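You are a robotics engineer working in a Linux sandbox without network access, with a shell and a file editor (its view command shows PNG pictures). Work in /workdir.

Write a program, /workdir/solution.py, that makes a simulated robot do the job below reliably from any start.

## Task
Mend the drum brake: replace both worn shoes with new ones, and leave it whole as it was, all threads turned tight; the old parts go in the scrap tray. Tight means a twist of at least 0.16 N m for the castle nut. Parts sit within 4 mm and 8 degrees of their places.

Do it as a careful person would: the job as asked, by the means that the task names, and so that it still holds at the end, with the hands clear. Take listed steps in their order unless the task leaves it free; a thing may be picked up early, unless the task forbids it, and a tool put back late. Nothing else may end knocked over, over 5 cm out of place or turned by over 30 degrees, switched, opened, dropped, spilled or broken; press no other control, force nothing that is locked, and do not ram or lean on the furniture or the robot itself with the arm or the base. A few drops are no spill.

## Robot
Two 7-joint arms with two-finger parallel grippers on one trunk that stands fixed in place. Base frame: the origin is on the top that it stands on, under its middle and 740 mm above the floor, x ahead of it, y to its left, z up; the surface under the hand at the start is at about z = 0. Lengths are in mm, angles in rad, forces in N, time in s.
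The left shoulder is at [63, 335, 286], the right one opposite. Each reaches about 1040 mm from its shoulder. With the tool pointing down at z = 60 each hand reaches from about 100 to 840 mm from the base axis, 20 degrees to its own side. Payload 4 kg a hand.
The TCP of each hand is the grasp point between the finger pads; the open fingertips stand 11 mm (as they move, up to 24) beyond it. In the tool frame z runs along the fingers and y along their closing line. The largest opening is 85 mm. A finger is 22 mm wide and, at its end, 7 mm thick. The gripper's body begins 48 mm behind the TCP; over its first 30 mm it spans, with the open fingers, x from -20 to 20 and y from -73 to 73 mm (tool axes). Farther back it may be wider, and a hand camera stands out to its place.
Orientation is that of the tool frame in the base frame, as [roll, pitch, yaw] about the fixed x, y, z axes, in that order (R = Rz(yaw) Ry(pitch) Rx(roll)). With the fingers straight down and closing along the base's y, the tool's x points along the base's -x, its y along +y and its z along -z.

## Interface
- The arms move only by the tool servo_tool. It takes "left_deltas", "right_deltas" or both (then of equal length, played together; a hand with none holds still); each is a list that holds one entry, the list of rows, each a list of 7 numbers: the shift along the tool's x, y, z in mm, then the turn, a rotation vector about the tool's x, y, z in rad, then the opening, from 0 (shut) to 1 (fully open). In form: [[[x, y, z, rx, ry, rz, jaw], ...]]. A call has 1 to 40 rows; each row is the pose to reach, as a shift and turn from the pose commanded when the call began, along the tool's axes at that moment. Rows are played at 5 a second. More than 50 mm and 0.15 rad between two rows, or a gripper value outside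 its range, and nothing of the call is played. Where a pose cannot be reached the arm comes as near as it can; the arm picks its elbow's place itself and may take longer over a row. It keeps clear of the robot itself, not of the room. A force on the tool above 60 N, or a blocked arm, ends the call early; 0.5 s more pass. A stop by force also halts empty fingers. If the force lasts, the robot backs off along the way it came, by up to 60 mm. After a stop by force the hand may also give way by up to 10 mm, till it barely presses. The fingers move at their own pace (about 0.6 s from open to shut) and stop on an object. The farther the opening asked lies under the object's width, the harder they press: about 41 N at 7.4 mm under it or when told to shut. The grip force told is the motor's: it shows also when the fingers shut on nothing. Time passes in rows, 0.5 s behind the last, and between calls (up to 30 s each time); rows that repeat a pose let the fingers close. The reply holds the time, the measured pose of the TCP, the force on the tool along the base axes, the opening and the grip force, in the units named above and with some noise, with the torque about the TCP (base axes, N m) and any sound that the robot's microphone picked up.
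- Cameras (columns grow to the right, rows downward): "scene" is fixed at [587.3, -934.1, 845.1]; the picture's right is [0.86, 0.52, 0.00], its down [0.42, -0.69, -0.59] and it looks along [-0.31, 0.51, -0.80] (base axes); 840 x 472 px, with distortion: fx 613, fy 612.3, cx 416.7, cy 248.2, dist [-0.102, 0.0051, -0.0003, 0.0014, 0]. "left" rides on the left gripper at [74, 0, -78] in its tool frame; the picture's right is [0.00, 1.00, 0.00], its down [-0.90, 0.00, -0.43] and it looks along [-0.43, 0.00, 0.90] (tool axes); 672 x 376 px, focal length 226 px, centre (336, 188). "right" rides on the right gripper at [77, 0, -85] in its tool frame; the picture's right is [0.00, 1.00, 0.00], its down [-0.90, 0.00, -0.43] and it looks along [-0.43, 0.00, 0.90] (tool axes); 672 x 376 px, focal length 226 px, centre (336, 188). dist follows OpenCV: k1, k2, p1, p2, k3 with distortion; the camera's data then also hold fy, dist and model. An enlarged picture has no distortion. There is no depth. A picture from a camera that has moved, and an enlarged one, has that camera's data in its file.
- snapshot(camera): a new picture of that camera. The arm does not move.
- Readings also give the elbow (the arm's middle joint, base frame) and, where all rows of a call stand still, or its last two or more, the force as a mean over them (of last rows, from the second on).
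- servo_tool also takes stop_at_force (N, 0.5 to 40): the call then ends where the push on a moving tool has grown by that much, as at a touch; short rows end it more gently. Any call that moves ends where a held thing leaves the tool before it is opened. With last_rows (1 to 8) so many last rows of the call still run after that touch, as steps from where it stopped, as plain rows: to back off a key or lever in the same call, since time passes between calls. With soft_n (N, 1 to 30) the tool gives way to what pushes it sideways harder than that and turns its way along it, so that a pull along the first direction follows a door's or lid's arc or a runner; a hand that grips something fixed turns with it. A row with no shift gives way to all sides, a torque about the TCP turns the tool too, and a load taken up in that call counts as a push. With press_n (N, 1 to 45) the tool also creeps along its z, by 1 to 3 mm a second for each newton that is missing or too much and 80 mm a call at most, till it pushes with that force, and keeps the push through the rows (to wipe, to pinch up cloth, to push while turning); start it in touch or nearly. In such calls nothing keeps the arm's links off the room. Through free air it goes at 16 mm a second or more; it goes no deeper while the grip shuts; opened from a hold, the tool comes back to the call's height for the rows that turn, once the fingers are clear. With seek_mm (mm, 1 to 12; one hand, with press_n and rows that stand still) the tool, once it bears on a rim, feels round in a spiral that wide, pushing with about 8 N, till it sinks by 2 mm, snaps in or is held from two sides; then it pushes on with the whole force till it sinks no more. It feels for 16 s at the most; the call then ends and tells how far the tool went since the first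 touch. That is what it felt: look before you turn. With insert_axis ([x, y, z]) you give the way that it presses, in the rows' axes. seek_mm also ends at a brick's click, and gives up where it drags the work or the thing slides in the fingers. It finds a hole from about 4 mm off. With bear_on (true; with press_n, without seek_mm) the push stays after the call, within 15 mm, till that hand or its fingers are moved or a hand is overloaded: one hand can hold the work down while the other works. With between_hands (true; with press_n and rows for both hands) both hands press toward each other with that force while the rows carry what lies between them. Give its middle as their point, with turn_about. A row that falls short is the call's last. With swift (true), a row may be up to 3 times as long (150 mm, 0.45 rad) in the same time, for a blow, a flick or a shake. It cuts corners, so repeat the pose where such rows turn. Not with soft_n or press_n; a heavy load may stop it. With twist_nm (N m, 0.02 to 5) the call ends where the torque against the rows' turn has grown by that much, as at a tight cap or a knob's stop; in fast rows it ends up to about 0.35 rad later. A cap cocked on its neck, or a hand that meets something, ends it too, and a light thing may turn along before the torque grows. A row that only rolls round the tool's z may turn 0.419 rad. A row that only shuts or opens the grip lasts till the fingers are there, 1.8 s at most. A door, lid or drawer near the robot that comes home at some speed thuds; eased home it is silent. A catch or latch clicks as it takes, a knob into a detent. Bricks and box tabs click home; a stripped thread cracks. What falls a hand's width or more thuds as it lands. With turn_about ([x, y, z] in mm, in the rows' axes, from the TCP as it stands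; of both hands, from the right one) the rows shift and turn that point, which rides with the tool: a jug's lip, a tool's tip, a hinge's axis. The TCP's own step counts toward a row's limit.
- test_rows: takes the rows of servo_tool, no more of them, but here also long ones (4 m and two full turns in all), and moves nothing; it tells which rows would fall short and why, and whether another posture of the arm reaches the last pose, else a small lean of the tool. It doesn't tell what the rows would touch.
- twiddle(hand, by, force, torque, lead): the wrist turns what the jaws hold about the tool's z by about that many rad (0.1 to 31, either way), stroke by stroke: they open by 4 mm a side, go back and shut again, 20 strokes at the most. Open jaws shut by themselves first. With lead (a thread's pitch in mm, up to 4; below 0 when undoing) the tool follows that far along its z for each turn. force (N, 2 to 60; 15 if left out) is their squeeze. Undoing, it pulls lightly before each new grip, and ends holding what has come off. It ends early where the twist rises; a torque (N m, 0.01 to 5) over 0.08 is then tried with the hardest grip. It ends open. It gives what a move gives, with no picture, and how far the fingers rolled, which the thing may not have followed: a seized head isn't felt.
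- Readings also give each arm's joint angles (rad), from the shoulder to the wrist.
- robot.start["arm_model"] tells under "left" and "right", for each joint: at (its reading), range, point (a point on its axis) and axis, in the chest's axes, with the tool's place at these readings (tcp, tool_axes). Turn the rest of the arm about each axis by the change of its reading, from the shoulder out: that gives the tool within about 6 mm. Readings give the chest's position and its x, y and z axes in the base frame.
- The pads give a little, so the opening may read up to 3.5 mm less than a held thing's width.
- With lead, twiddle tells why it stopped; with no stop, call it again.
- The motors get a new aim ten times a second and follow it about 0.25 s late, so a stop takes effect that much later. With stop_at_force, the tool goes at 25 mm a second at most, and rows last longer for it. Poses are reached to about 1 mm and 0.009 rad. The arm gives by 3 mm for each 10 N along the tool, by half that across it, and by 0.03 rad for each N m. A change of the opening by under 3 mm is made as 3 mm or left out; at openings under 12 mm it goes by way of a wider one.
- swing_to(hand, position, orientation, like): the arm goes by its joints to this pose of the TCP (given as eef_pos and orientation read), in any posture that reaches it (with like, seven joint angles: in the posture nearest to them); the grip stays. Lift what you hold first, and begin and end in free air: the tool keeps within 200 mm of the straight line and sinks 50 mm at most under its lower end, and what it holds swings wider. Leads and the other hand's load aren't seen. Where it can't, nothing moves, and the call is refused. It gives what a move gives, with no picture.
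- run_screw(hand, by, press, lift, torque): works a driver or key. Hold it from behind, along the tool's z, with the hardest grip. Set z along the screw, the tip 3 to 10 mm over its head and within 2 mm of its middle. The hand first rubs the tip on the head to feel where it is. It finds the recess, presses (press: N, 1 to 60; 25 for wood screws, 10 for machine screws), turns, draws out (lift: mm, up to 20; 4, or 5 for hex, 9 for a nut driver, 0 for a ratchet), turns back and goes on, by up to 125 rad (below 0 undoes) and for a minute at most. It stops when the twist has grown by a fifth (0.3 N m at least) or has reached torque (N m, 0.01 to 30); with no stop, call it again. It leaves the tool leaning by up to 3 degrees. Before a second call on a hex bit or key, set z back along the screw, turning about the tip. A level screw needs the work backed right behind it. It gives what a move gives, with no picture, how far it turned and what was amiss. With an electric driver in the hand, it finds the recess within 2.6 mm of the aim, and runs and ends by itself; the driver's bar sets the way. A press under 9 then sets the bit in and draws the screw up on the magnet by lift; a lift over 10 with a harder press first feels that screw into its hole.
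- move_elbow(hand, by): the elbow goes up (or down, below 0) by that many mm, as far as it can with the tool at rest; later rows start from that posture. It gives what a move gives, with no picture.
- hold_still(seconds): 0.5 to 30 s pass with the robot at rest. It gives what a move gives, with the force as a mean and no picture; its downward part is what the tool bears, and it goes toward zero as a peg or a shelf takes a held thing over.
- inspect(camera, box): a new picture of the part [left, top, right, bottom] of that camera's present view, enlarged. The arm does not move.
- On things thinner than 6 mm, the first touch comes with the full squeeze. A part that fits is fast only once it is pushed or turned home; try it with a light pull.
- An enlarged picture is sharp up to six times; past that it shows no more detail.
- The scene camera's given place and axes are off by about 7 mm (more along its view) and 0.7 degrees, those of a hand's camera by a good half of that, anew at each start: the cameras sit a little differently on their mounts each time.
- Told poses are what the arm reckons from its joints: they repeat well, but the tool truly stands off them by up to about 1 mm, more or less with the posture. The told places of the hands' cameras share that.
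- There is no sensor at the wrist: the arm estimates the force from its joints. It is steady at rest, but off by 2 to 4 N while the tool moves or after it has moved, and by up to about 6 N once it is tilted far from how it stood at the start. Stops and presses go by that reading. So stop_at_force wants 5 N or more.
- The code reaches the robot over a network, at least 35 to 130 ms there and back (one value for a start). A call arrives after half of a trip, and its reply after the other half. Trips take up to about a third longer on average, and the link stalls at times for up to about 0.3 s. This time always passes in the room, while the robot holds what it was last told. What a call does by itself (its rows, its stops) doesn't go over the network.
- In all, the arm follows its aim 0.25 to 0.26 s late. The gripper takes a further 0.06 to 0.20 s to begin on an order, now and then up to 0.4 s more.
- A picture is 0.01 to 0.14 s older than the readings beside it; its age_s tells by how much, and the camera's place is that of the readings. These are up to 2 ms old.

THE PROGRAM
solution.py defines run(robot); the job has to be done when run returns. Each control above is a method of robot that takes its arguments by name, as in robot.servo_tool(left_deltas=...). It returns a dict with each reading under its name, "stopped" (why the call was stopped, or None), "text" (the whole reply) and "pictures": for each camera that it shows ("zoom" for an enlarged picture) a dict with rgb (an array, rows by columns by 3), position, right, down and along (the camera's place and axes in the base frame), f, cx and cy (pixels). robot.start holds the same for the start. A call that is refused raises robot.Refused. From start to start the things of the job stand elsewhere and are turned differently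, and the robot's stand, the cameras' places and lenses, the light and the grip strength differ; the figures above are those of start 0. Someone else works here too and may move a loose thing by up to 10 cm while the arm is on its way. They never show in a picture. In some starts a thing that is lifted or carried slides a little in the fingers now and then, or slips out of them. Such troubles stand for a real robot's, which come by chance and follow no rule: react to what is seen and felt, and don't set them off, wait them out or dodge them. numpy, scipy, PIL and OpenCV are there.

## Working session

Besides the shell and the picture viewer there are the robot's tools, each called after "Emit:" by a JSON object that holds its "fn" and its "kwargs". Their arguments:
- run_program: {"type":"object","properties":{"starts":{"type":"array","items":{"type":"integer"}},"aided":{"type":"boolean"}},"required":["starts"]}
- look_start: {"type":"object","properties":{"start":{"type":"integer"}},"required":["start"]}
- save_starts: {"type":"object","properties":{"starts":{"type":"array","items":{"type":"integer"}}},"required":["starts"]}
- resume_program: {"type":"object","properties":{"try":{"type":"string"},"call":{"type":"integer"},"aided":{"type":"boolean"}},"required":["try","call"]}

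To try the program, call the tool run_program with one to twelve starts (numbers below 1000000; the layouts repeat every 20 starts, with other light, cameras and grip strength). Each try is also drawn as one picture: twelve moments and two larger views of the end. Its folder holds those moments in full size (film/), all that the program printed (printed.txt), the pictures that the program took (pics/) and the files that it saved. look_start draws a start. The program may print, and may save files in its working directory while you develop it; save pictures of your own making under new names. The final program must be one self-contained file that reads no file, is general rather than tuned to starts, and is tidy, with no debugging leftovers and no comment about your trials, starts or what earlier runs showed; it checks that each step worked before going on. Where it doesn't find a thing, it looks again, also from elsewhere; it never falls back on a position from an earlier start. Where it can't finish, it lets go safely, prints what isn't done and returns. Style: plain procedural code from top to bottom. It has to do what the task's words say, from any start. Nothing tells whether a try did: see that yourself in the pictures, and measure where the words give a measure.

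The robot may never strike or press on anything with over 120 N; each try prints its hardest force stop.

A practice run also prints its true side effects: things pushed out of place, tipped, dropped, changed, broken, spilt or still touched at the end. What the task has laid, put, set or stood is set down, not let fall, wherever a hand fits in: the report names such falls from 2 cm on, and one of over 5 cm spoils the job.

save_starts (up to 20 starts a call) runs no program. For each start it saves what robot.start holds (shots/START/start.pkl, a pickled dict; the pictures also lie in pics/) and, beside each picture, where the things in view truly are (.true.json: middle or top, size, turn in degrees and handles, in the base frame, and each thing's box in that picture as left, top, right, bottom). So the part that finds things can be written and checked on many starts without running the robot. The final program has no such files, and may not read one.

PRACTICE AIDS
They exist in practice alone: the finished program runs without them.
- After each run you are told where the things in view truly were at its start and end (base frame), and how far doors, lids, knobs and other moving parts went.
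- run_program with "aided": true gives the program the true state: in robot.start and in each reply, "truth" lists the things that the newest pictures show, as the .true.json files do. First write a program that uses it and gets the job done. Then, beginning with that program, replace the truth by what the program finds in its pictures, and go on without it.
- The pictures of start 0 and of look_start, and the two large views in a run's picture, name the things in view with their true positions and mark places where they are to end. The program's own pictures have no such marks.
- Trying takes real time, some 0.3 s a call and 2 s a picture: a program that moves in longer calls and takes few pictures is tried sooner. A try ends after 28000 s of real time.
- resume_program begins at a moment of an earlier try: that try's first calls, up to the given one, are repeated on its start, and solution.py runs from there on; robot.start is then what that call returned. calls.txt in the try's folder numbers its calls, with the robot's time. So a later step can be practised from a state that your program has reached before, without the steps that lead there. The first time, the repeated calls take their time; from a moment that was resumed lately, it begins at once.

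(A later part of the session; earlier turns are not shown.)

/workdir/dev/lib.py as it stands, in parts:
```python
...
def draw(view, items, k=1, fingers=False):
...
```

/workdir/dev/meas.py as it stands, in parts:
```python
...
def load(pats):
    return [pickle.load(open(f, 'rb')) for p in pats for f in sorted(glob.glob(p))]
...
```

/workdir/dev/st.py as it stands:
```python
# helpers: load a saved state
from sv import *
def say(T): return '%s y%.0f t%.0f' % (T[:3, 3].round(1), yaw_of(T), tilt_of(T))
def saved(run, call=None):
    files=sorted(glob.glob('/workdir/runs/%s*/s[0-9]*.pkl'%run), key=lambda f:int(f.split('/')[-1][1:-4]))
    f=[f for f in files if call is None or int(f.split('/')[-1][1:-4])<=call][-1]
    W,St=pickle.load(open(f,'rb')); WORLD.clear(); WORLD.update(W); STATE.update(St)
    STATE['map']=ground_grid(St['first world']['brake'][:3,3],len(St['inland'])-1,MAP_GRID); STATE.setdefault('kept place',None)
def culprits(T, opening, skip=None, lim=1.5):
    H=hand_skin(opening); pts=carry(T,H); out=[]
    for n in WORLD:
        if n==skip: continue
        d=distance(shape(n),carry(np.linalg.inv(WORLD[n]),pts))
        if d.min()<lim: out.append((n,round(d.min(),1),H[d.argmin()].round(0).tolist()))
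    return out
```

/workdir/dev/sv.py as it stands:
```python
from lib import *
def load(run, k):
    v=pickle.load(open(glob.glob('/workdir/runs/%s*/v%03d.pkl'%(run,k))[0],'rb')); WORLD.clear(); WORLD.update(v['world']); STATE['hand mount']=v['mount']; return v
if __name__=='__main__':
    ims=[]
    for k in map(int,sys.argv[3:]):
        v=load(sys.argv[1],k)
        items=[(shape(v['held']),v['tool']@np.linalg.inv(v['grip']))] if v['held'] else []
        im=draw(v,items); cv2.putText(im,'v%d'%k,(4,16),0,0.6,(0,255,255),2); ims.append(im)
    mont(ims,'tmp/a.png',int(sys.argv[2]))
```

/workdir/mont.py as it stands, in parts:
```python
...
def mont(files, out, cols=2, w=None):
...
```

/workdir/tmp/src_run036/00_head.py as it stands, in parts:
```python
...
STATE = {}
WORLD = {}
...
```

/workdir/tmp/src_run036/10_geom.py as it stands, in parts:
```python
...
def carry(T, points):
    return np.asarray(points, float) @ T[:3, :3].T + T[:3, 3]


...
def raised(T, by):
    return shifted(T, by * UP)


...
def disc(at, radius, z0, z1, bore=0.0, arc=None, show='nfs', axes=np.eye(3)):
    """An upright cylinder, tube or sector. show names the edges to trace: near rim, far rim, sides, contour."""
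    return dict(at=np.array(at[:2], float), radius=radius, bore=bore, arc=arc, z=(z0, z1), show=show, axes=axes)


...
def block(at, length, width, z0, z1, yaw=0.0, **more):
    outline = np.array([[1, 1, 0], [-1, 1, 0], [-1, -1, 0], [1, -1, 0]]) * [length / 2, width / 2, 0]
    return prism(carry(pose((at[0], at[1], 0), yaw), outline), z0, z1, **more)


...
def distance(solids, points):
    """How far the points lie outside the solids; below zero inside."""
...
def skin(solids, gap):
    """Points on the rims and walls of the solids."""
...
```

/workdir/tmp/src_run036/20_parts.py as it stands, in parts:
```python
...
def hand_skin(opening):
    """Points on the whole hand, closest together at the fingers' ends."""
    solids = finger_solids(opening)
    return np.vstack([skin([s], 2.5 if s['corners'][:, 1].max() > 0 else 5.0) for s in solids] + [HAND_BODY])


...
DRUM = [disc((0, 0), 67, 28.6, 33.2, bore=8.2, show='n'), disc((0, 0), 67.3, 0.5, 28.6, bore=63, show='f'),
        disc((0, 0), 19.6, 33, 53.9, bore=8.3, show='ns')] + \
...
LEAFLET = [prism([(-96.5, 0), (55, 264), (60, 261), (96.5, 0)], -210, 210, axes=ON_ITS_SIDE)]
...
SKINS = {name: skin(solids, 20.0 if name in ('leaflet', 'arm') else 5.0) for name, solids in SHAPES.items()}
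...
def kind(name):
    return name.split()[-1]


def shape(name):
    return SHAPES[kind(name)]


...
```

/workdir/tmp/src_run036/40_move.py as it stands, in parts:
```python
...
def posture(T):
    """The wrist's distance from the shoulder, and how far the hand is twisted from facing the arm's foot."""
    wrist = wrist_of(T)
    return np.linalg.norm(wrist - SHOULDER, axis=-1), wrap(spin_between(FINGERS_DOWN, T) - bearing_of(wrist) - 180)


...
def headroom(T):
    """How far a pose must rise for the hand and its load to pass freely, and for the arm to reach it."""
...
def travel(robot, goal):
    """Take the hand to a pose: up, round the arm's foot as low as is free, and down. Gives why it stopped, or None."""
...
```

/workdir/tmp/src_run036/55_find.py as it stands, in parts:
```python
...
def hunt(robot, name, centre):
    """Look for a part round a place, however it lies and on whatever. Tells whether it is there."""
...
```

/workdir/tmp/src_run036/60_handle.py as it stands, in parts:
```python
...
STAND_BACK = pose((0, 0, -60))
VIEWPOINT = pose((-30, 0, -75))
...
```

```bash
cd /workdir && cat > dev/l10.py <<'E'
from st import *
ims=[]
for k in (82,89,91,92):
    v=load('036_start225',k); im=cv2.resize(draw(v,[(DRUM,WORLD['drum'])]),None,fx=.6,fy=.6,interpolation=cv2.INTER_AREA); ims.append(im)
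mont(ims,'tmp/a.png',4)
E
python3 dev/l10.py; ls runs/036_start239/film; for s in 226 227 228 229 230 231 232 233 234 235 239; do tail -1 runs/036_start$s/log.txt | cut -c1-100; done | head -0; grep "plan\|!\|elbow" runs/036_start239/log.txt | grep -v "row 1'" | sed 's/ \+/ /g' | cut -c1-160
```

```text
00_0s.png
01_18s.png
02_40s.png
03_87s.png
04_246s.png
05_354s.png
06_439s.png
07_518s.png
08_645s.png
09_759s.png
10_985s.png
11_1112s.png
 33 91 plan nut to [ 257.4 -543.7 0.4] y30.0 t0.0 G [-0. -0. 26.] [ 0. 0. -1.] post [292. 1.] [295. -13.] tight 3.2 2.8 6s
 40 177 elbow [195.1, -696.1, 445.1] [ -68. 69. -111. 134. 60. 89. 175.]
 55 344 plan washer to [ 329.4 -615.7 0.1] y0.0 t0.0 G [ 0. -0. 25.] [-0. 0. -1.] post [288. 0.] [396. -13.] tight 4.1 4.1 4s
 71 385 plan drum to [ 713.4 -519.7 -0.1] y90.0 t0.0 G [-0. -0. 61.] [ 0. 0. -1.] post [279. 10.] [686. 1.] tight 0.1 0.0 0s
 81 417 elbow [409.0, -474.9, 470.1] [-21. 65. -41. 19. 37. 101. -6.]
 92 439 plan first spring to [ 425.4 -711.7 5.8] y120.0 t0.0 G [-15. 6. 22.] [ 0.24 -0.25 -0.94] post [317. 0.] [617. -12.] tight 4.9 1.9 3s
102 471 elbow [227.0, -644.9, 509.0] [-61. 58. -28. 65. 21. 75. -26.]
109 483 plan second spring to [ 581.4 -543.7 5.8] y-30.0 t0.0 G [15. 6. 22.] [-0.24 -0.25 -0.94] post [395. -40.] [654. -7.] tight 3.7 1.9 3s
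120 517 elbow [365.1, -552.1, 472.9] [-35. 64. -33. 53. 26. 83. -21.]
127 528 plan first worn shoe to [ 216.7 -194.3 4.4] y135.3 t0.0 G [ 54. -19. 35.] [ 0.06 0.3 -0.95] post [308. 26.] [323. -15.] tight 1.7 0.0 1s
147 572 plan second worn shoe to [103. -82.2 4.4] y-44.7 t0.0 G [57. -5. 35.] [-0.06 -0.3 -0.95] post [369. 42.] [306. -25.] tight 1.7 0.0 1s
166 617 plan first new shoe to [ 297.6 -395.6 45. ] y135.1 t0.0 G [57. 3. 35.] [-0.08 0.4 -0.91] post [369. -91.] [285. 41.] tight 1.8 0.2 1s
183 660 plan second new shoe to [ 297.4 -395.4 45. ] y-44.9 t0.0 G [57. 3. 35.] [-0.08 0.4 -0.91] post [575. 41.] [307. -78.] tight 1.8 0.2 2s
202 703 plan first spring to [ 276. -417. 66.] y135.3 t9.0 G [-14. 0. 23.] [ 0.31 0. -0.95] post [639. -11.] [340. -6.] tight 3.5 4.3 3s
206 716 elbow [303.0, -601.1, 496.0] [-47. 60. 5. 52. -7. 86. -8.]
220 750 plan second spring to [ 318.7 -374.3 66. ] y-44.7 t9.0 G [16. -0. 23.] [-0.31 0. -0.95] post [676. -6.] [395. -33.] tight 3.5 3.1 2s
222 759 elbow [390.1, -492.0, 489.0] [-25. 61. -6. 45. 3. 92. -8.]
246 808 plan drum to [ 297.4 -395.7 47. ] y99.1 t0.0 G [-0. -0. 61.] [ 0. 0. -1.] post [686. 2.] [279. 10.] tight 0.1 0.0 0s
250 818 elbow [410.9, -457.1, 481.1] [-19. 63. -10. 37. 9. 81. -2.]
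265 856 plan washer to [ 297.4 -395.7 101. ] y45.0 t0.0 G [ 0. -0. 25.] [-0. 0. -1.] post [396. -13.] [288. 0.] tight 4.1 4.1 2s
281 894 plan nut to [ 297.4 -395.7 118. ] y75.1 t0.0 G [-0. -0. 26.] [ 0. 0. -1.] post [295. -12.] [298. 1.] tight 2.8 0.4 0s
295 1050 elbow [352.0, -88.1, 468.9] [ 42. 63. 116. 137. -53. 87. -176.]
```

View /workdir/tmp/a.png

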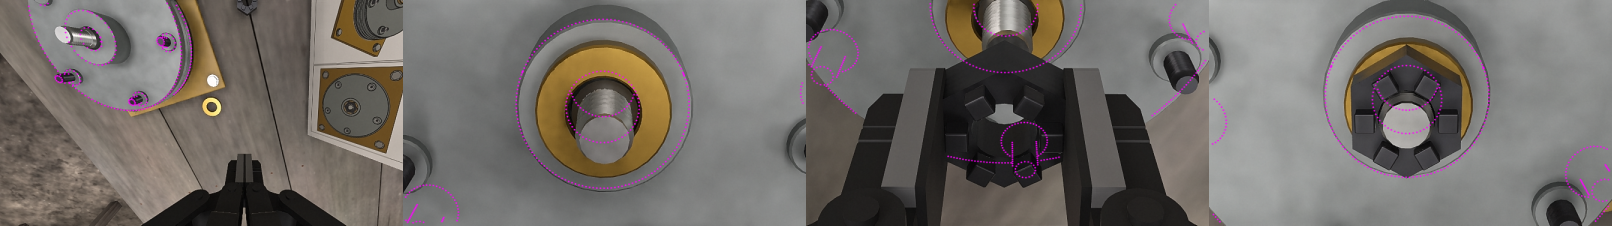

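```bash
cd /workdir && cat > dev/l10.py <<'E'
from st import *
ims=[]
for k in (79,80,83,84,85,86,87,88):
    v=load('036_start225',k); im=cv2.resize(draw(v,[(DRUM,WORLD['drum'])]),None,fx=.55,fy=.55,interpolation=cv2.INTER_AREA); ims.append(im); print(k,say(v['tool']),v['opening'],culprits(v['tool'],round(v['opening']),None,25))
mont(ims,'tmp/a.png',4)
v=load('036_start225',87); print(culprits(v['tool']@np.linalg.inv(VIEWPOINT),42,None,25))
E
python3 dev/l10.py; sed -n 339,355p runs/036_start225/calls.txt | tr '\n' ';'
```

```text
79 [ 372.8 -350.7  165.1] y-152 t180 0.0 []
80 [ 304.  -433.2  164.5] y-62 t180 0.0 []
83 [ 453.4 -441.5   82.3] y118 t180 0.0 []
84 [ 396.1 -483.8   82.7] y28 t180 0.0 []
85 [ 354.7 -426.5  132.1] y-62 t180 0.0 [('drum', np.float64(14.4), [-1.0, 7.0, 24.0])]
86 [ 411.4 -383.9   82. ] y-152 t180 0.0 []
87 [ 387.5 -411.9  108.7] y-60 t178 42.0 [('second new shoe', np.float64(19.4), [-11.0, 28.0, 22.0]), ('second spring', np.float64(24.9), [-11.0, 28.0, 22.0]), ('drum', np.float64(5.5), [-6.0, 28.0, 22.0])]
88 [ 297.8 -395.7  163.6] y45 t180 30.0 [('brake', np.float64(18.5), [-1.0, -15.0, 24.0])]
[('brake', np.float64(4.6), [-11.0, 28.0, 22.0]), ('second new shoe', np.float64(13.6), [-14.0, 56.0, -36.0]), ('drum', np.float64(8.2), [-14.0, 58.0, -41.0]), ('washer', np.float64(7.2), [-1.0, 21.0, 22.0])]
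339 1087.7 s inspect;340 1099.6 s servo_tool;341 1099.6 s inspect;342 1102.1 s servo_tool;343 1106.7 s servo_tool;344 1107.6 s servo_tool;345 1109.3 s servo_tool;346 1112.9 s servo_tool;347 1117.7 s servo_tool;348 1118.6 s servo_tool;349 1118.7 s inspect;350 1119.9 s servo_tool;351 1123.4 s servo_tool;352 1124.5 s servo_tool;353 1126.9 s servo_tool;354 1129.3 s servo_tool;355 1129.3 s inspect;
```

View /workdir/tmp/a.png

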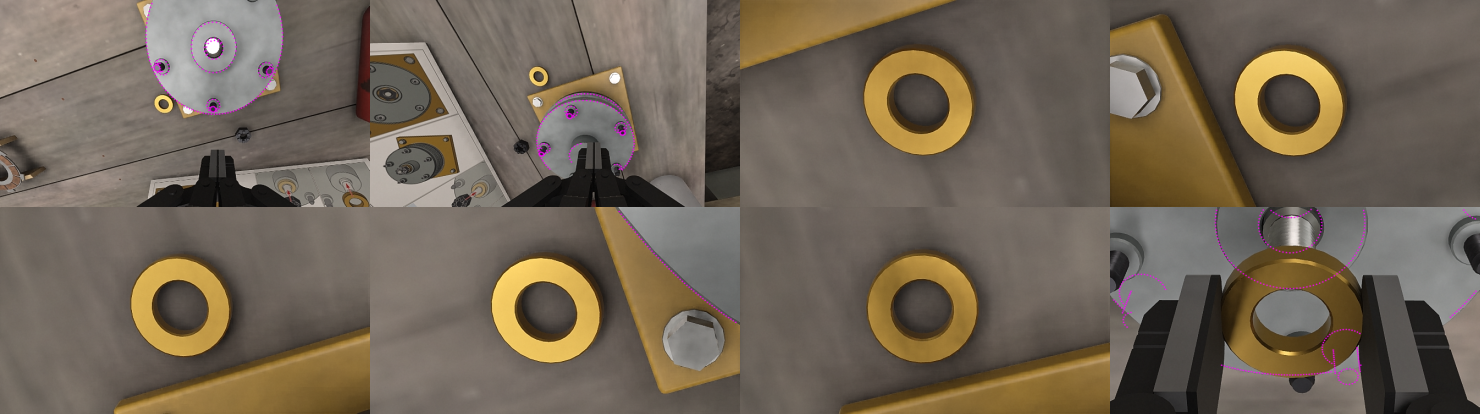

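```bash
cd /workdir && cat > dev/l11.py <<'E'
from st import *
g=hunt.__globals__; run=sys.argv[1]
DENSE=skin([disc((0, 0), 42, -340, -98), block((-46, 0), 24, 36, -123, -84), block((66, 0), 60, 36, -125, -80), block((55, 0), 46, 92, -172, -133), block((0, 0), 40, 86, -100, -80)], 4.0)
def play(robot,path,**k): P.extend(path)
g['play']=play; out=[]
for k in range(8,57):
    a=load(run,k); b=load(run,k+1); P=[]
    STATE.update(held=b['held'],grip=b['grip'],width=b['opening'],jaw=0 if b['held'] else b['opening'])
    A=a['tool']
    if b['held'] and not a['held']: A=a['world'][b['held']]@b['grip']; A=raised(A,headroom(A))
    if a['held'] and not b['held']: A=b['world'][a['held']]@a['grip']@STAND_BACK
    STATE.update({'aim':A,'tool':A,'wrist roll':posture(A)[1]}); travel(None,b['tool'])
    pts=np.vstack([hand_skin(round(b['opening'])),DENSE]+([carry(np.linalg.inv(b['grip']),SKINS[kind(b['held'])])] if b['held'] else []))
    D=np.array([distance(LEAFLET,carry(np.linalg.inv(WORLD['leaflet'])@T,pts)) for T in P]); i,j=np.unravel_index(D.argmin(),D.shape)
    if D.min()<30: print('v%d'%(k+1),b['held'],D.min().round(1),'hand pt',pts[j].round(),'leaf pt',carry(np.linalg.inv(WORLD['leaflet'])@P[i],pts[j]).round(),i,len(P))
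E
python3 dev/l11.py 036_start239; python3 - <<'E'
import cv2,glob,numpy as np
F=sorted(glob.glob('/workdir/runs/036_start239/film/*.png')); I=[cv2.imread(f) for f in F]; print(I[0].shape)
h,w=I[0].shape[:2]
D=[np.clip(cv2.absdiff(I[k],I[k-1]).astype(int)*3,0,255).astype(np.uint8)[int(.1*h):int(.9*h),int(.4*w):int(.9*w)] for k in (3,5,6,7,9,10)]
cv2.imwrite('/workdir/tmp/a.png',cv2.resize(np.hstack(D),(1500,int(1500*D[0].shape[0]/D[0].shape[1]/6)),interpolation=cv2.INTER_AREA))
E
```

```text
(400, 640, 3)Traceback (most recent call last):
  File "/workdir/dev/l11.py", line 12, in <module>
    STATE.update({'aim':A,'tool':A,'wrist roll':posture(A)[1]}); travel(None,b['tool'])
                                                                 ~~~~~~^^^^^^^^^^^^^^^^
  File "/workdir/src/40_move.py", line 178, in travel
    rises = np.array([headroom(T) for T in path])
                      ~~~~~~~~^^^
  File "/workdir/src/40_move.py", line 165, in headroom
    while (lack := 13 - room(points + rise * UP)) > 0 or cramped(raised(T, rise)):
                        ~~~~^^^^^^^^^^^^^^^^^^^^
  File "/workdir/src/40_move.py", line 153, in room
    cells = np.rint((points[:, :2] - STATE['map'][0, 0, :2]) / MAP_GRID).astype(int).clip(0, len(STATE['map']) - 1)
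                                     ~~~~~^^^^^^^
KeyError: 'map'
```

View /workdir/tmp/a.png

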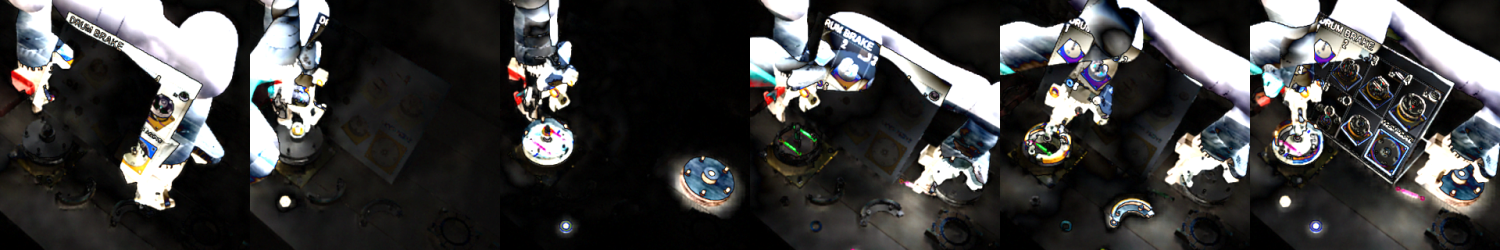

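```bash
cd /workdir && pkill -f dev/r4.py; wc -l src/*.py && cat src/00_head.py src/10_geom.py src/20_parts.py
```

```text
   18 src/00_head.py
  160 src/10_geom.py
  153 src/20_parts.py
  312 src/30_vis.py
  214 src/40_move.py
  178 src/45_plan.py
  160 src/50_survey.py
  161 src/55_find.py
  215 src/60_handle.py
  145 src/70_job.py
 1716 total
"""Replace both shoes of a drum brake, using the right arm and its hand camera."""
import functools
import itertools
import math

import cv2
import numpy as np
from scipy.ndimage import distance_transform_edt, label, maximum_filter1d
from scipy.spatial.transform import Rotation

STATE = {}
WORLD = {}


class Stuck(Exception):
    """The job cannot go on."""


# ---------------------------------------------------------------- poses and solids

UP = np.array([0.0, 0.0, 1.0])
ON_ITS_SIDE = np.array([[0.0, 0.0, 1.0], [1.0, 0.0, 0.0], [0.0, 1.0, 0.0]])


def unit(heading):
    return np.array([math.cos(math.radians(heading)), math.sin(math.radians(heading)), 0.0])


def wrap(angle, period=360.0):
    return (angle + period / 2) % period - period / 2


def pose(position=(0, 0, 0), yaw=0.0, pitch=0.0, roll=0.0):
    """A 4 x 4 pose from a position and angles in degrees."""
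    T = np.eye(4)
    T[:3, :3] = Rotation.from_euler('ZYX', [yaw, pitch, roll], degrees=True).as_matrix()
    T[:3, 3] = position
    return T


def carry(T, points):
    return np.asarray(points, float) @ T[:3, :3].T + T[:3, 3]


def shifted(T, by):
    return pose(by) @ T


def raised(T, by):
    return shifted(T, by * UP)


def yaw_of(T):
    return math.degrees(math.atan2(T[1, 0], T[0, 0]))


def tilt_of(T):
    return math.degrees(math.acos(np.clip(T[2, 2], -1, 1)))


def levelled(T):
    return pose(T[:3, 3], yaw_of(T))


def nudge(step):
    """The small motion given by three shifts in mm and three turns in degrees."""
    T = np.eye(4)
    T[:3, :3] = Rotation.from_rotvec(np.radians(step[3:6])).as_matrix()
    T[:3, 3] = step[:3]
    return T


def disc(at, radius, z0, z1, bore=0.0, arc=None, show='nfs', axes=np.eye(3)):
    """An upright cylinder, tube or sector. show names the edges to trace: near rim, far rim, sides, contour."""
    return dict(at=np.array(at[:2], float), radius=radius, bore=bore, arc=arc, z=(z0, z1), show=show, axes=axes)


def prism(corners, z0, z1, bore=0.0, show='nfs', axes=np.eye(3)):
    """An upright prism over a convex outline, perhaps with a hole through its middle."""
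    corners = np.array(corners, float)[:, :2]
    sides = np.roll(corners, -1, 0) - corners
    normals = sides[:, ::-1] * [1, -1] / np.linalg.norm(sides, axis=1, keepdims=True)
    normals *= np.sign(((corners - corners.mean(0)) * normals).sum(1))[:, None]
    return dict(at=corners.mean(0), corners=corners, normals=normals, bore=bore, arc=None, z=(z0, z1), show=show, axes=axes)


def block(at, length, width, z0, z1, yaw=0.0, **more):
    outline = np.array([[1, 1, 0], [-1, 1, 0], [-1, -1, 0], [1, -1, 0]]) * [length / 2, width / 2, 0]
    return prism(carry(pose((at[0], at[1], 0), yaw), outline), z0, z1, **more)


def hexagon(at, flats, z0, z1, yaw=0.0, **more):
    return prism([at[:2] + flats / math.sqrt(3) * unit(yaw + 30 + 60 * k)[:2] for k in range(6)], z0, z1, **more)


def distance(solids, points):
    """How far the points lie outside the solids; below zero inside."""
    nearest = np.full(points.shape[:-1], 1e4)
    for s in solids:
        P = points @ s['axes']
        x, y = P[..., 0] - s['at'][0], P[..., 1] - s['at'][1]
        if 'corners' in s:
            walls = [x * n[0] + y * n[1] - (c - s['at']) @ n for c, n in zip(s['corners'], s['normals'])]
        else:
            walls = [np.sqrt(x * x + y * y) - s['radius']]
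        if s['bore']:
            walls.append(s['bore'] - np.sqrt(x * x + y * y))
        if s['arc']:
            a, b = unit(s['arc'][0]), unit(s['arc'][1])
            walls += [x * a[1] - y * a[0], y * b[0] - x * b[1]]
        across, along = functools.reduce(np.maximum, walls), np.maximum(s['z'][0] - P[..., 2], P[..., 2] - s['z'][1])
        corner = np.sqrt(np.maximum(across, 0) ** 2 + np.maximum(along, 0) ** 2)
        nearest = np.minimum(nearest, corner + np.minimum(np.maximum(across, along), 0))
    return nearest


def outline(s, gap):
    """Points round a solid's ground plan, their outward normals, and its corners."""
    points, normals, (a0, a1) = [], [], s['arc'] or (0, 360)
    for r, sign in ((s.get('radius'), 1), (s['bore'], -1)):
        if r:
            count = max(12, int(math.radians(a1 - a0) * r / gap))
            angles = np.radians(a0 + (a1 - a0) * (np.arange(count) + 0.5) / count)
            out = np.stack([np.cos(angles), np.sin(angles)], -1)
            points.append(s['at'] + r * out)
            normals.append(sign * out)
    if 'corners' in s:
        straight, corners = zip(s['corners'], np.roll(s['corners'], -1, 0), s['normals']), list(s['corners'])
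    else:
        straight = [(s['at'] + s['bore'] * unit(a)[:2], s['at'] + s['radius'] * unit(a)[:2], unit(a + side)[:2])
                    for a, side in zip(s['arc'] or (), (-90, 90))]
        corners = [end for a, b, _ in straight for end in (a, b)]
    for a, b, normal in straight:
        count = max(2, int(np.linalg.norm(b - a) / gap))
        points.append(a + np.outer((np.arange(count) + 0.5) / count, b - a))
        normals.append(np.tile(normal, (count, 1)))
    return np.vstack(points), np.vstack(normals), corners


def skin(solids, gap):
    """Points on the rims and walls of the solids."""
    points = []
    for s in solids:
        flat, _, corners = outline(s, gap)
        levels = np.linspace(*s['z'], int((s['z'][1] - s['z'][0]) / gap) + 2)
        points.append(np.array([[*p, z] for z in levels for p in [*flat, *corners]]) @ s['axes'].T)
    return np.vstack(points)


def edges(solids, eye, gap):
    """Points on the traced edges of the solids as seen from eye, and the edges' directions. Side on, all contours count."""
    rows = []
    for s in (s for s in solids if s['show']):
        flat, normals, corners = outline(s, gap)
        local, seen_from, ones = [], eye @ s['axes'], np.ones((len(flat), 1))
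        show = s['show'] + ('cs' if abs(seen_from[2]) < 0.5 * np.linalg.norm(seen_from) and s['axes'] is not ON_ITS_SIDE else '')
        for z, other_z, sign in ((s['z'][1], s['z'][0], 1), (*s['z'], -1)):
            rim = np.hstack([flat, z * ones, normals[:, ::-1] * [-1, 1], 0 * ones, normals, sign * ones])
            if ('n' if sign * (seen_from[2] - other_z) > 0 else 'f') in show:
                local.append(rim)
            elif 'c' in show:
                local.append(rim[((seen_from[:2] - flat) * normals).sum(1) * sign * (seen_from[2] - z) < 0])
        if 's' in show:
            x, y = seen_from[:2] - s['at']
            if not corners and math.hypot(x, y) > 1.5 * s['radius']:
                spread = math.degrees(math.acos(s['radius'] / math.hypot(x, y)))
                corners = [s['at'] + s['radius'] * unit(math.degrees(math.atan2(y, x)) + k * spread)[:2] for k in (-1, 1)]
            count = max(1, int((s['z'][1] - s['z'][0]) / gap))
            for c in corners:
                out = (c - s['at']) / np.linalg.norm(c - s['at'])
                local.append([[*c, z, 0, 0, 1, *out, 0] for z in np.interp(np.arange(count) + 0.5, (0, count), s['z'])])
        if local:
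            rows.append(np.vstack(local).reshape(-1, 3, 3) @ s['axes'].T)
    points, ways, outward = np.vstack(rows).transpose(1, 0, 2)
    exposed = distance(solids, points + 0.5 * outward) > 0.2
    return points[exposed], ways[exposed]


# ---------------------------------------------------------------- the parts, each in its own frame

def finger_solids(opening):
    """Pads, fingers and links of the gripper in the tool's frame."""
    half, tip = opening / 2, tip_reach(opening)
    solids = []
    for side in (1, -1):
        for width, corners in (
                (11.2, [(half, tip), (half + 7.3, tip), (half + 7.3, tip - 38), (half, tip - 38)]),
                (8, [(half + 7, tip - 5), (half + 14.5, tip - 7), (half + 14.5, tip - 42), (half + 7, tip - 42)]),
                (8, [(half + 7, tip - 34), (half + 14.5, tip - 34), (half + 26, tip - 45), (half + 7, tip - 50)]),
                (14, [(half + 20, tip - 48), (half + 26, tip - 44), (half + 31, tip - 47), (66 + half / 4, -66 - half / 2),
                      (58, -76 - half / 2)]),
                (14, [(half + 1.5, tip - 39), (half + 14, tip - 39), (20, -80), (7, -80)]),
                (19, [(half * 0.6 + 3, -42), (half * 0.6 + 17, -42), (20, -84), (7, -84)]),
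                (15, [(0, -48), (22, -48), (43, -84), (0, -84)])):
            solids.append(prism(np.array(corners) * [side, 1], -width, width, axes=ON_ITS_SIDE))
    return solids


def tip_reach(opening):
    """How far the fingertips stand beyond the TCP."""
    return np.sqrt(57.5 ** 2 - (opening / 2 - 5.5) ** 2) - 33.0


@functools.cache
def hand_skin(opening):
    """Points on the whole hand, closest together at the fingers' ends."""
    solids = finger_solids(opening)
    return np.vstack([skin([s], 2.5 if s['corners'][:, 1].max() > 0 else 5.0) for s in solids] + [HAND_BODY])


def both(make):
    return make(1) + make(-1)


HAND_BODY = skin([disc((0, 0), 42, -340, -98), block((-46, 0), 24, 36, -123, -84), block((66, 0), 60, 36, -125, -80),
                  block((55, 0), 46, 92, -172, -133), block((0, 0), 40, 86, -100, -80)], 12.0)
PLATE = [block((0, 0), 160.3, 160.3, 0, 8.5, show='n')] + \
    [s for x in (66.7, -66.7) for y in (66.7, -66.7) for s in (disc((x, y), 8.3, 8.5, 10.2, show='n'), disc((x, y), 6.5, 10, 16, show=''))]
BACKPLATE = [disc((0, 0), 69.5, 41, 45, show='n'), disc((0, 0), 30, 8, 41, show='')]
SPINDLE = [disc((0, 0), 10.5, 45, 75.6, show='ns'), disc((0, 0), 7.5, 75.6, 104, show='s'),
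           disc((0, 0), 6, 104, 123, show='s'), disc((0, 0), 5, 123, 124.1, show='n')]
ANCHORS = both(lambda k: [disc((13.6 * k, 48.55 * k), 4, 45, 57, show='s'), disc((13.6 * k, 48.55 * k), 2.9, 57, 58.2, show='n'),
                          block((3.2 * k, -50.8 * k), 5, 13, 45, 58, show='n')])
BRAKE = PLATE + BACKPLATE + SPINDLE + ANCHORS
SHOE = [disc((0, 0), 53.3, 0, 5.1, bore=36.1, arc=(-68.2, 64.5), show='n'),
        disc((0, 0), 57.9, 0, 22.2, bore=53.2, arc=(-68.2, 63.9), show='n'),
        disc((0, 0), 62, 1, 21.2, bore=57.9, arc=(-62, 57.9), show='n'),
        disc((13.6, 48.55), 8.6, 0, 8, bore=4.8, show='n'),
        disc((0, 0), 57.9, 0, 12.2, bore=42, arc=(-80.2, -68.1), show='n')] + \
    both(lambda k: [disc((33.2, 30.2 * k), 4.8, 5, 19.4, show='ns'), disc((33.2, 30.2 * k), 2.2, 19.4, 26.2, show='s'),
                    disc((33.2, 30.2 * k), 1.2, 26.2, 27.3, show='n')])
SPRING = [disc((0, 0), 5.55, -22, 22, axes=ON_ITS_SIDE, show='s'), disc((0, 0), 1.1, -28, 28, axes=ON_ITS_SIDE, show='s')] + \
    both(lambda k: [disc((33.2 * k, 0), 5.7, -1.2, 1.2, bore=3.1, show='c')])
DRUM = [disc((0, 0), 67, 28.6, 33.2, bore=8.2, show='n'), disc((0, 0), 67.3, 0.5, 28.6, bore=63, show='f'),
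        disc((0, 0), 19.6, 33, 53.9, bore=8.3, show='ns')] + \
    [s for at in (56 * unit(72 * k) for k in range(5)) for s in (
        disc(at, 7.3, 33, 36.7, show='n'), disc(at, 3.8, 36.7, 49, show='s'), disc(at, 3, 49, 50.4, show='n'))]
WASHER = [disc((0, 0), 15, 0.3, 5.8, bore=8.2, show='nf')]
NUT = [hexagon(np.zeros(2), 24.1, 0, 11.5, bore=6.3)] + [block(9.1 * unit(60 * k), 4.1, 4.1, 11.5, 15.2, 60 * k, show='n') for k in range(6)]
TRAY = both(lambda k: [block((0, 78.6 * k), 148.4, 2.2, 0, 34.5, show='n'), block((84.1 * k, 0), 2.2, 137.6, 0, 34.5, show='n')]) + \
    [disc(np.sign(unit(a + 45)[:2]) * (74.2, 68.8), 11, 0, 34.5, bore=8.8, arc=(a, a + 90), show='n') for a in range(0, 360, 90)] + \
    [block((0, 0), 164, 154, 0, 4, show='')]
LEAFLET = [prism([(-96.5, 0), (55, 264), (60, 261), (96.5, 0)], -210, 210, axes=ON_ITS_SIDE)]
ARM = [disc((0, 0), 55, 0, 350)]
SHAPES = dict(brake=BRAKE, shoe=SHOE, spring=SPRING, drum=DRUM, washer=WASHER, nut=NUT, tray=TRAY, leaflet=LEAFLET, arm=ARM)
SKINS = {name: skin(solids, 20.0 if name in ('leaflet', 'arm') else 5.0) for name, solids in SHAPES.items()}
STACK = dict(drum=47.0, washer=101.0, nut=107.0)
BY_WEIGHT = ('spring', 'washer', 'nut', 'shoe', 'drum')


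def kind(name):
    return name.split()[-1]


def shape(name):
    return SHAPES[kind(name)]


def middle(name):
    return (SKINS[kind(name)].min(0) + SKINS[kind(name)].max(0)) / 2


def girth(name):
    """The radius of a part's ground plan."""
    return np.linalg.norm((SKINS[kind(name)] - middle(name))[:, :2], axis=1).max()


def apart(name, A, B):
    """How far a part's farthest point moves from one pose to the other."""
    return np.linalg.norm(carry(A, SKINS[kind(name)]) - carry(B, SKINS[kind(name)]), axis=1).max()


def held_pose():
    return STATE['tool'] @ np.linalg.inv(STATE['grip'])


def others(name=None):
    """The shapes and poses of all known things but one, the hand's load included."""
    things = {**WORLD, STATE['held']: held_pose()} if STATE['held'] else WORLD
    return [(shape(other), T) for other, T in things.items() if other != name]


def gaps(points, limit, *skip):
    """How far each point lies from the known things, up to a limit."""
    gap = np.full(points.shape[:-1], float(limit))
    for name, T in WORLD.items():
        local, extent = carry(np.linalg.inv(T), points), SKINS[kind(name)]
        near = ((local > extent.min(0) - limit) & (local < extent.max(0) + limit)).all(-1)
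        if name not in skip and near.any():
            gap[near] = np.minimum(gap[near], distance(shape(name), local[near]))
    return gap


def gap_between(a, b):
    return distance(shape(b), carry(np.linalg.inv(WORLD[b]) @ WORLD[a], SKINS[kind(a)])).min()


def lighter(name):
    """The loose parts that a falling part may have knocked aside."""
    kinds = BY_WEIGHT[:BY_WEIGHT.index(kind(name))] if kind(name) in BY_WEIGHT else ()
    return [other for other in WORLD if kind(other) in kinds]


def lattice(reaches, steps):
    axes = [np.arange(-int(r / s), int(r / s) + 1) * s for r, s in zip(reaches, steps)]
    return np.stack(np.meshgrid(*axes, indexing='ij'), -1).reshape(-1, len(axes)).astype(float)


def rests(name, T):
    """Whether a part in that pose would touch the bench or another thing without lying inside it."""
    inner = (SKINS[kind(name)][:, None] + lattice([1.2] * 3, [1.2] * 3)).reshape(-1, 3)
    inner = carry(T, inner[distance(shape(name), inner) < -1])
    to_any, to_firm = (np.minimum(gaps(inner, 6, name, *skip), inner[:, 2] + 1) for skip in ([], lighter(name)))
    return to_any.min() < 6 and np.mean(to_firm < 0) < 0.06


def grounded(name, T):
    """The pose moved up or down a little, to where the part just touches what lies under it."""
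    shifts = np.arange(-3, 3.1, 0.25)
    points = carry(T, skin(shape(name), 2.5)) + shifts[:, None, None] * UP
    overlap = -np.minimum(gaps(points, 1, name, *lighter(name)), points[..., 2] - 0.4).min(1).clip(max=0)
    best = (overlap + 0.3 * shifts).argmin()
    return raised(T, shifts[best]) if best else T


def standing(name, turn, place):
    """A part's pose when it is turned like that, with its middle over the place and its lowest point on it."""
    points = carry(turn, SKINS[kind(name)])
    return shifted(turn, place - [*carry(turn, middle(name))[:2], points[:, 2].min() - 0.4])
```

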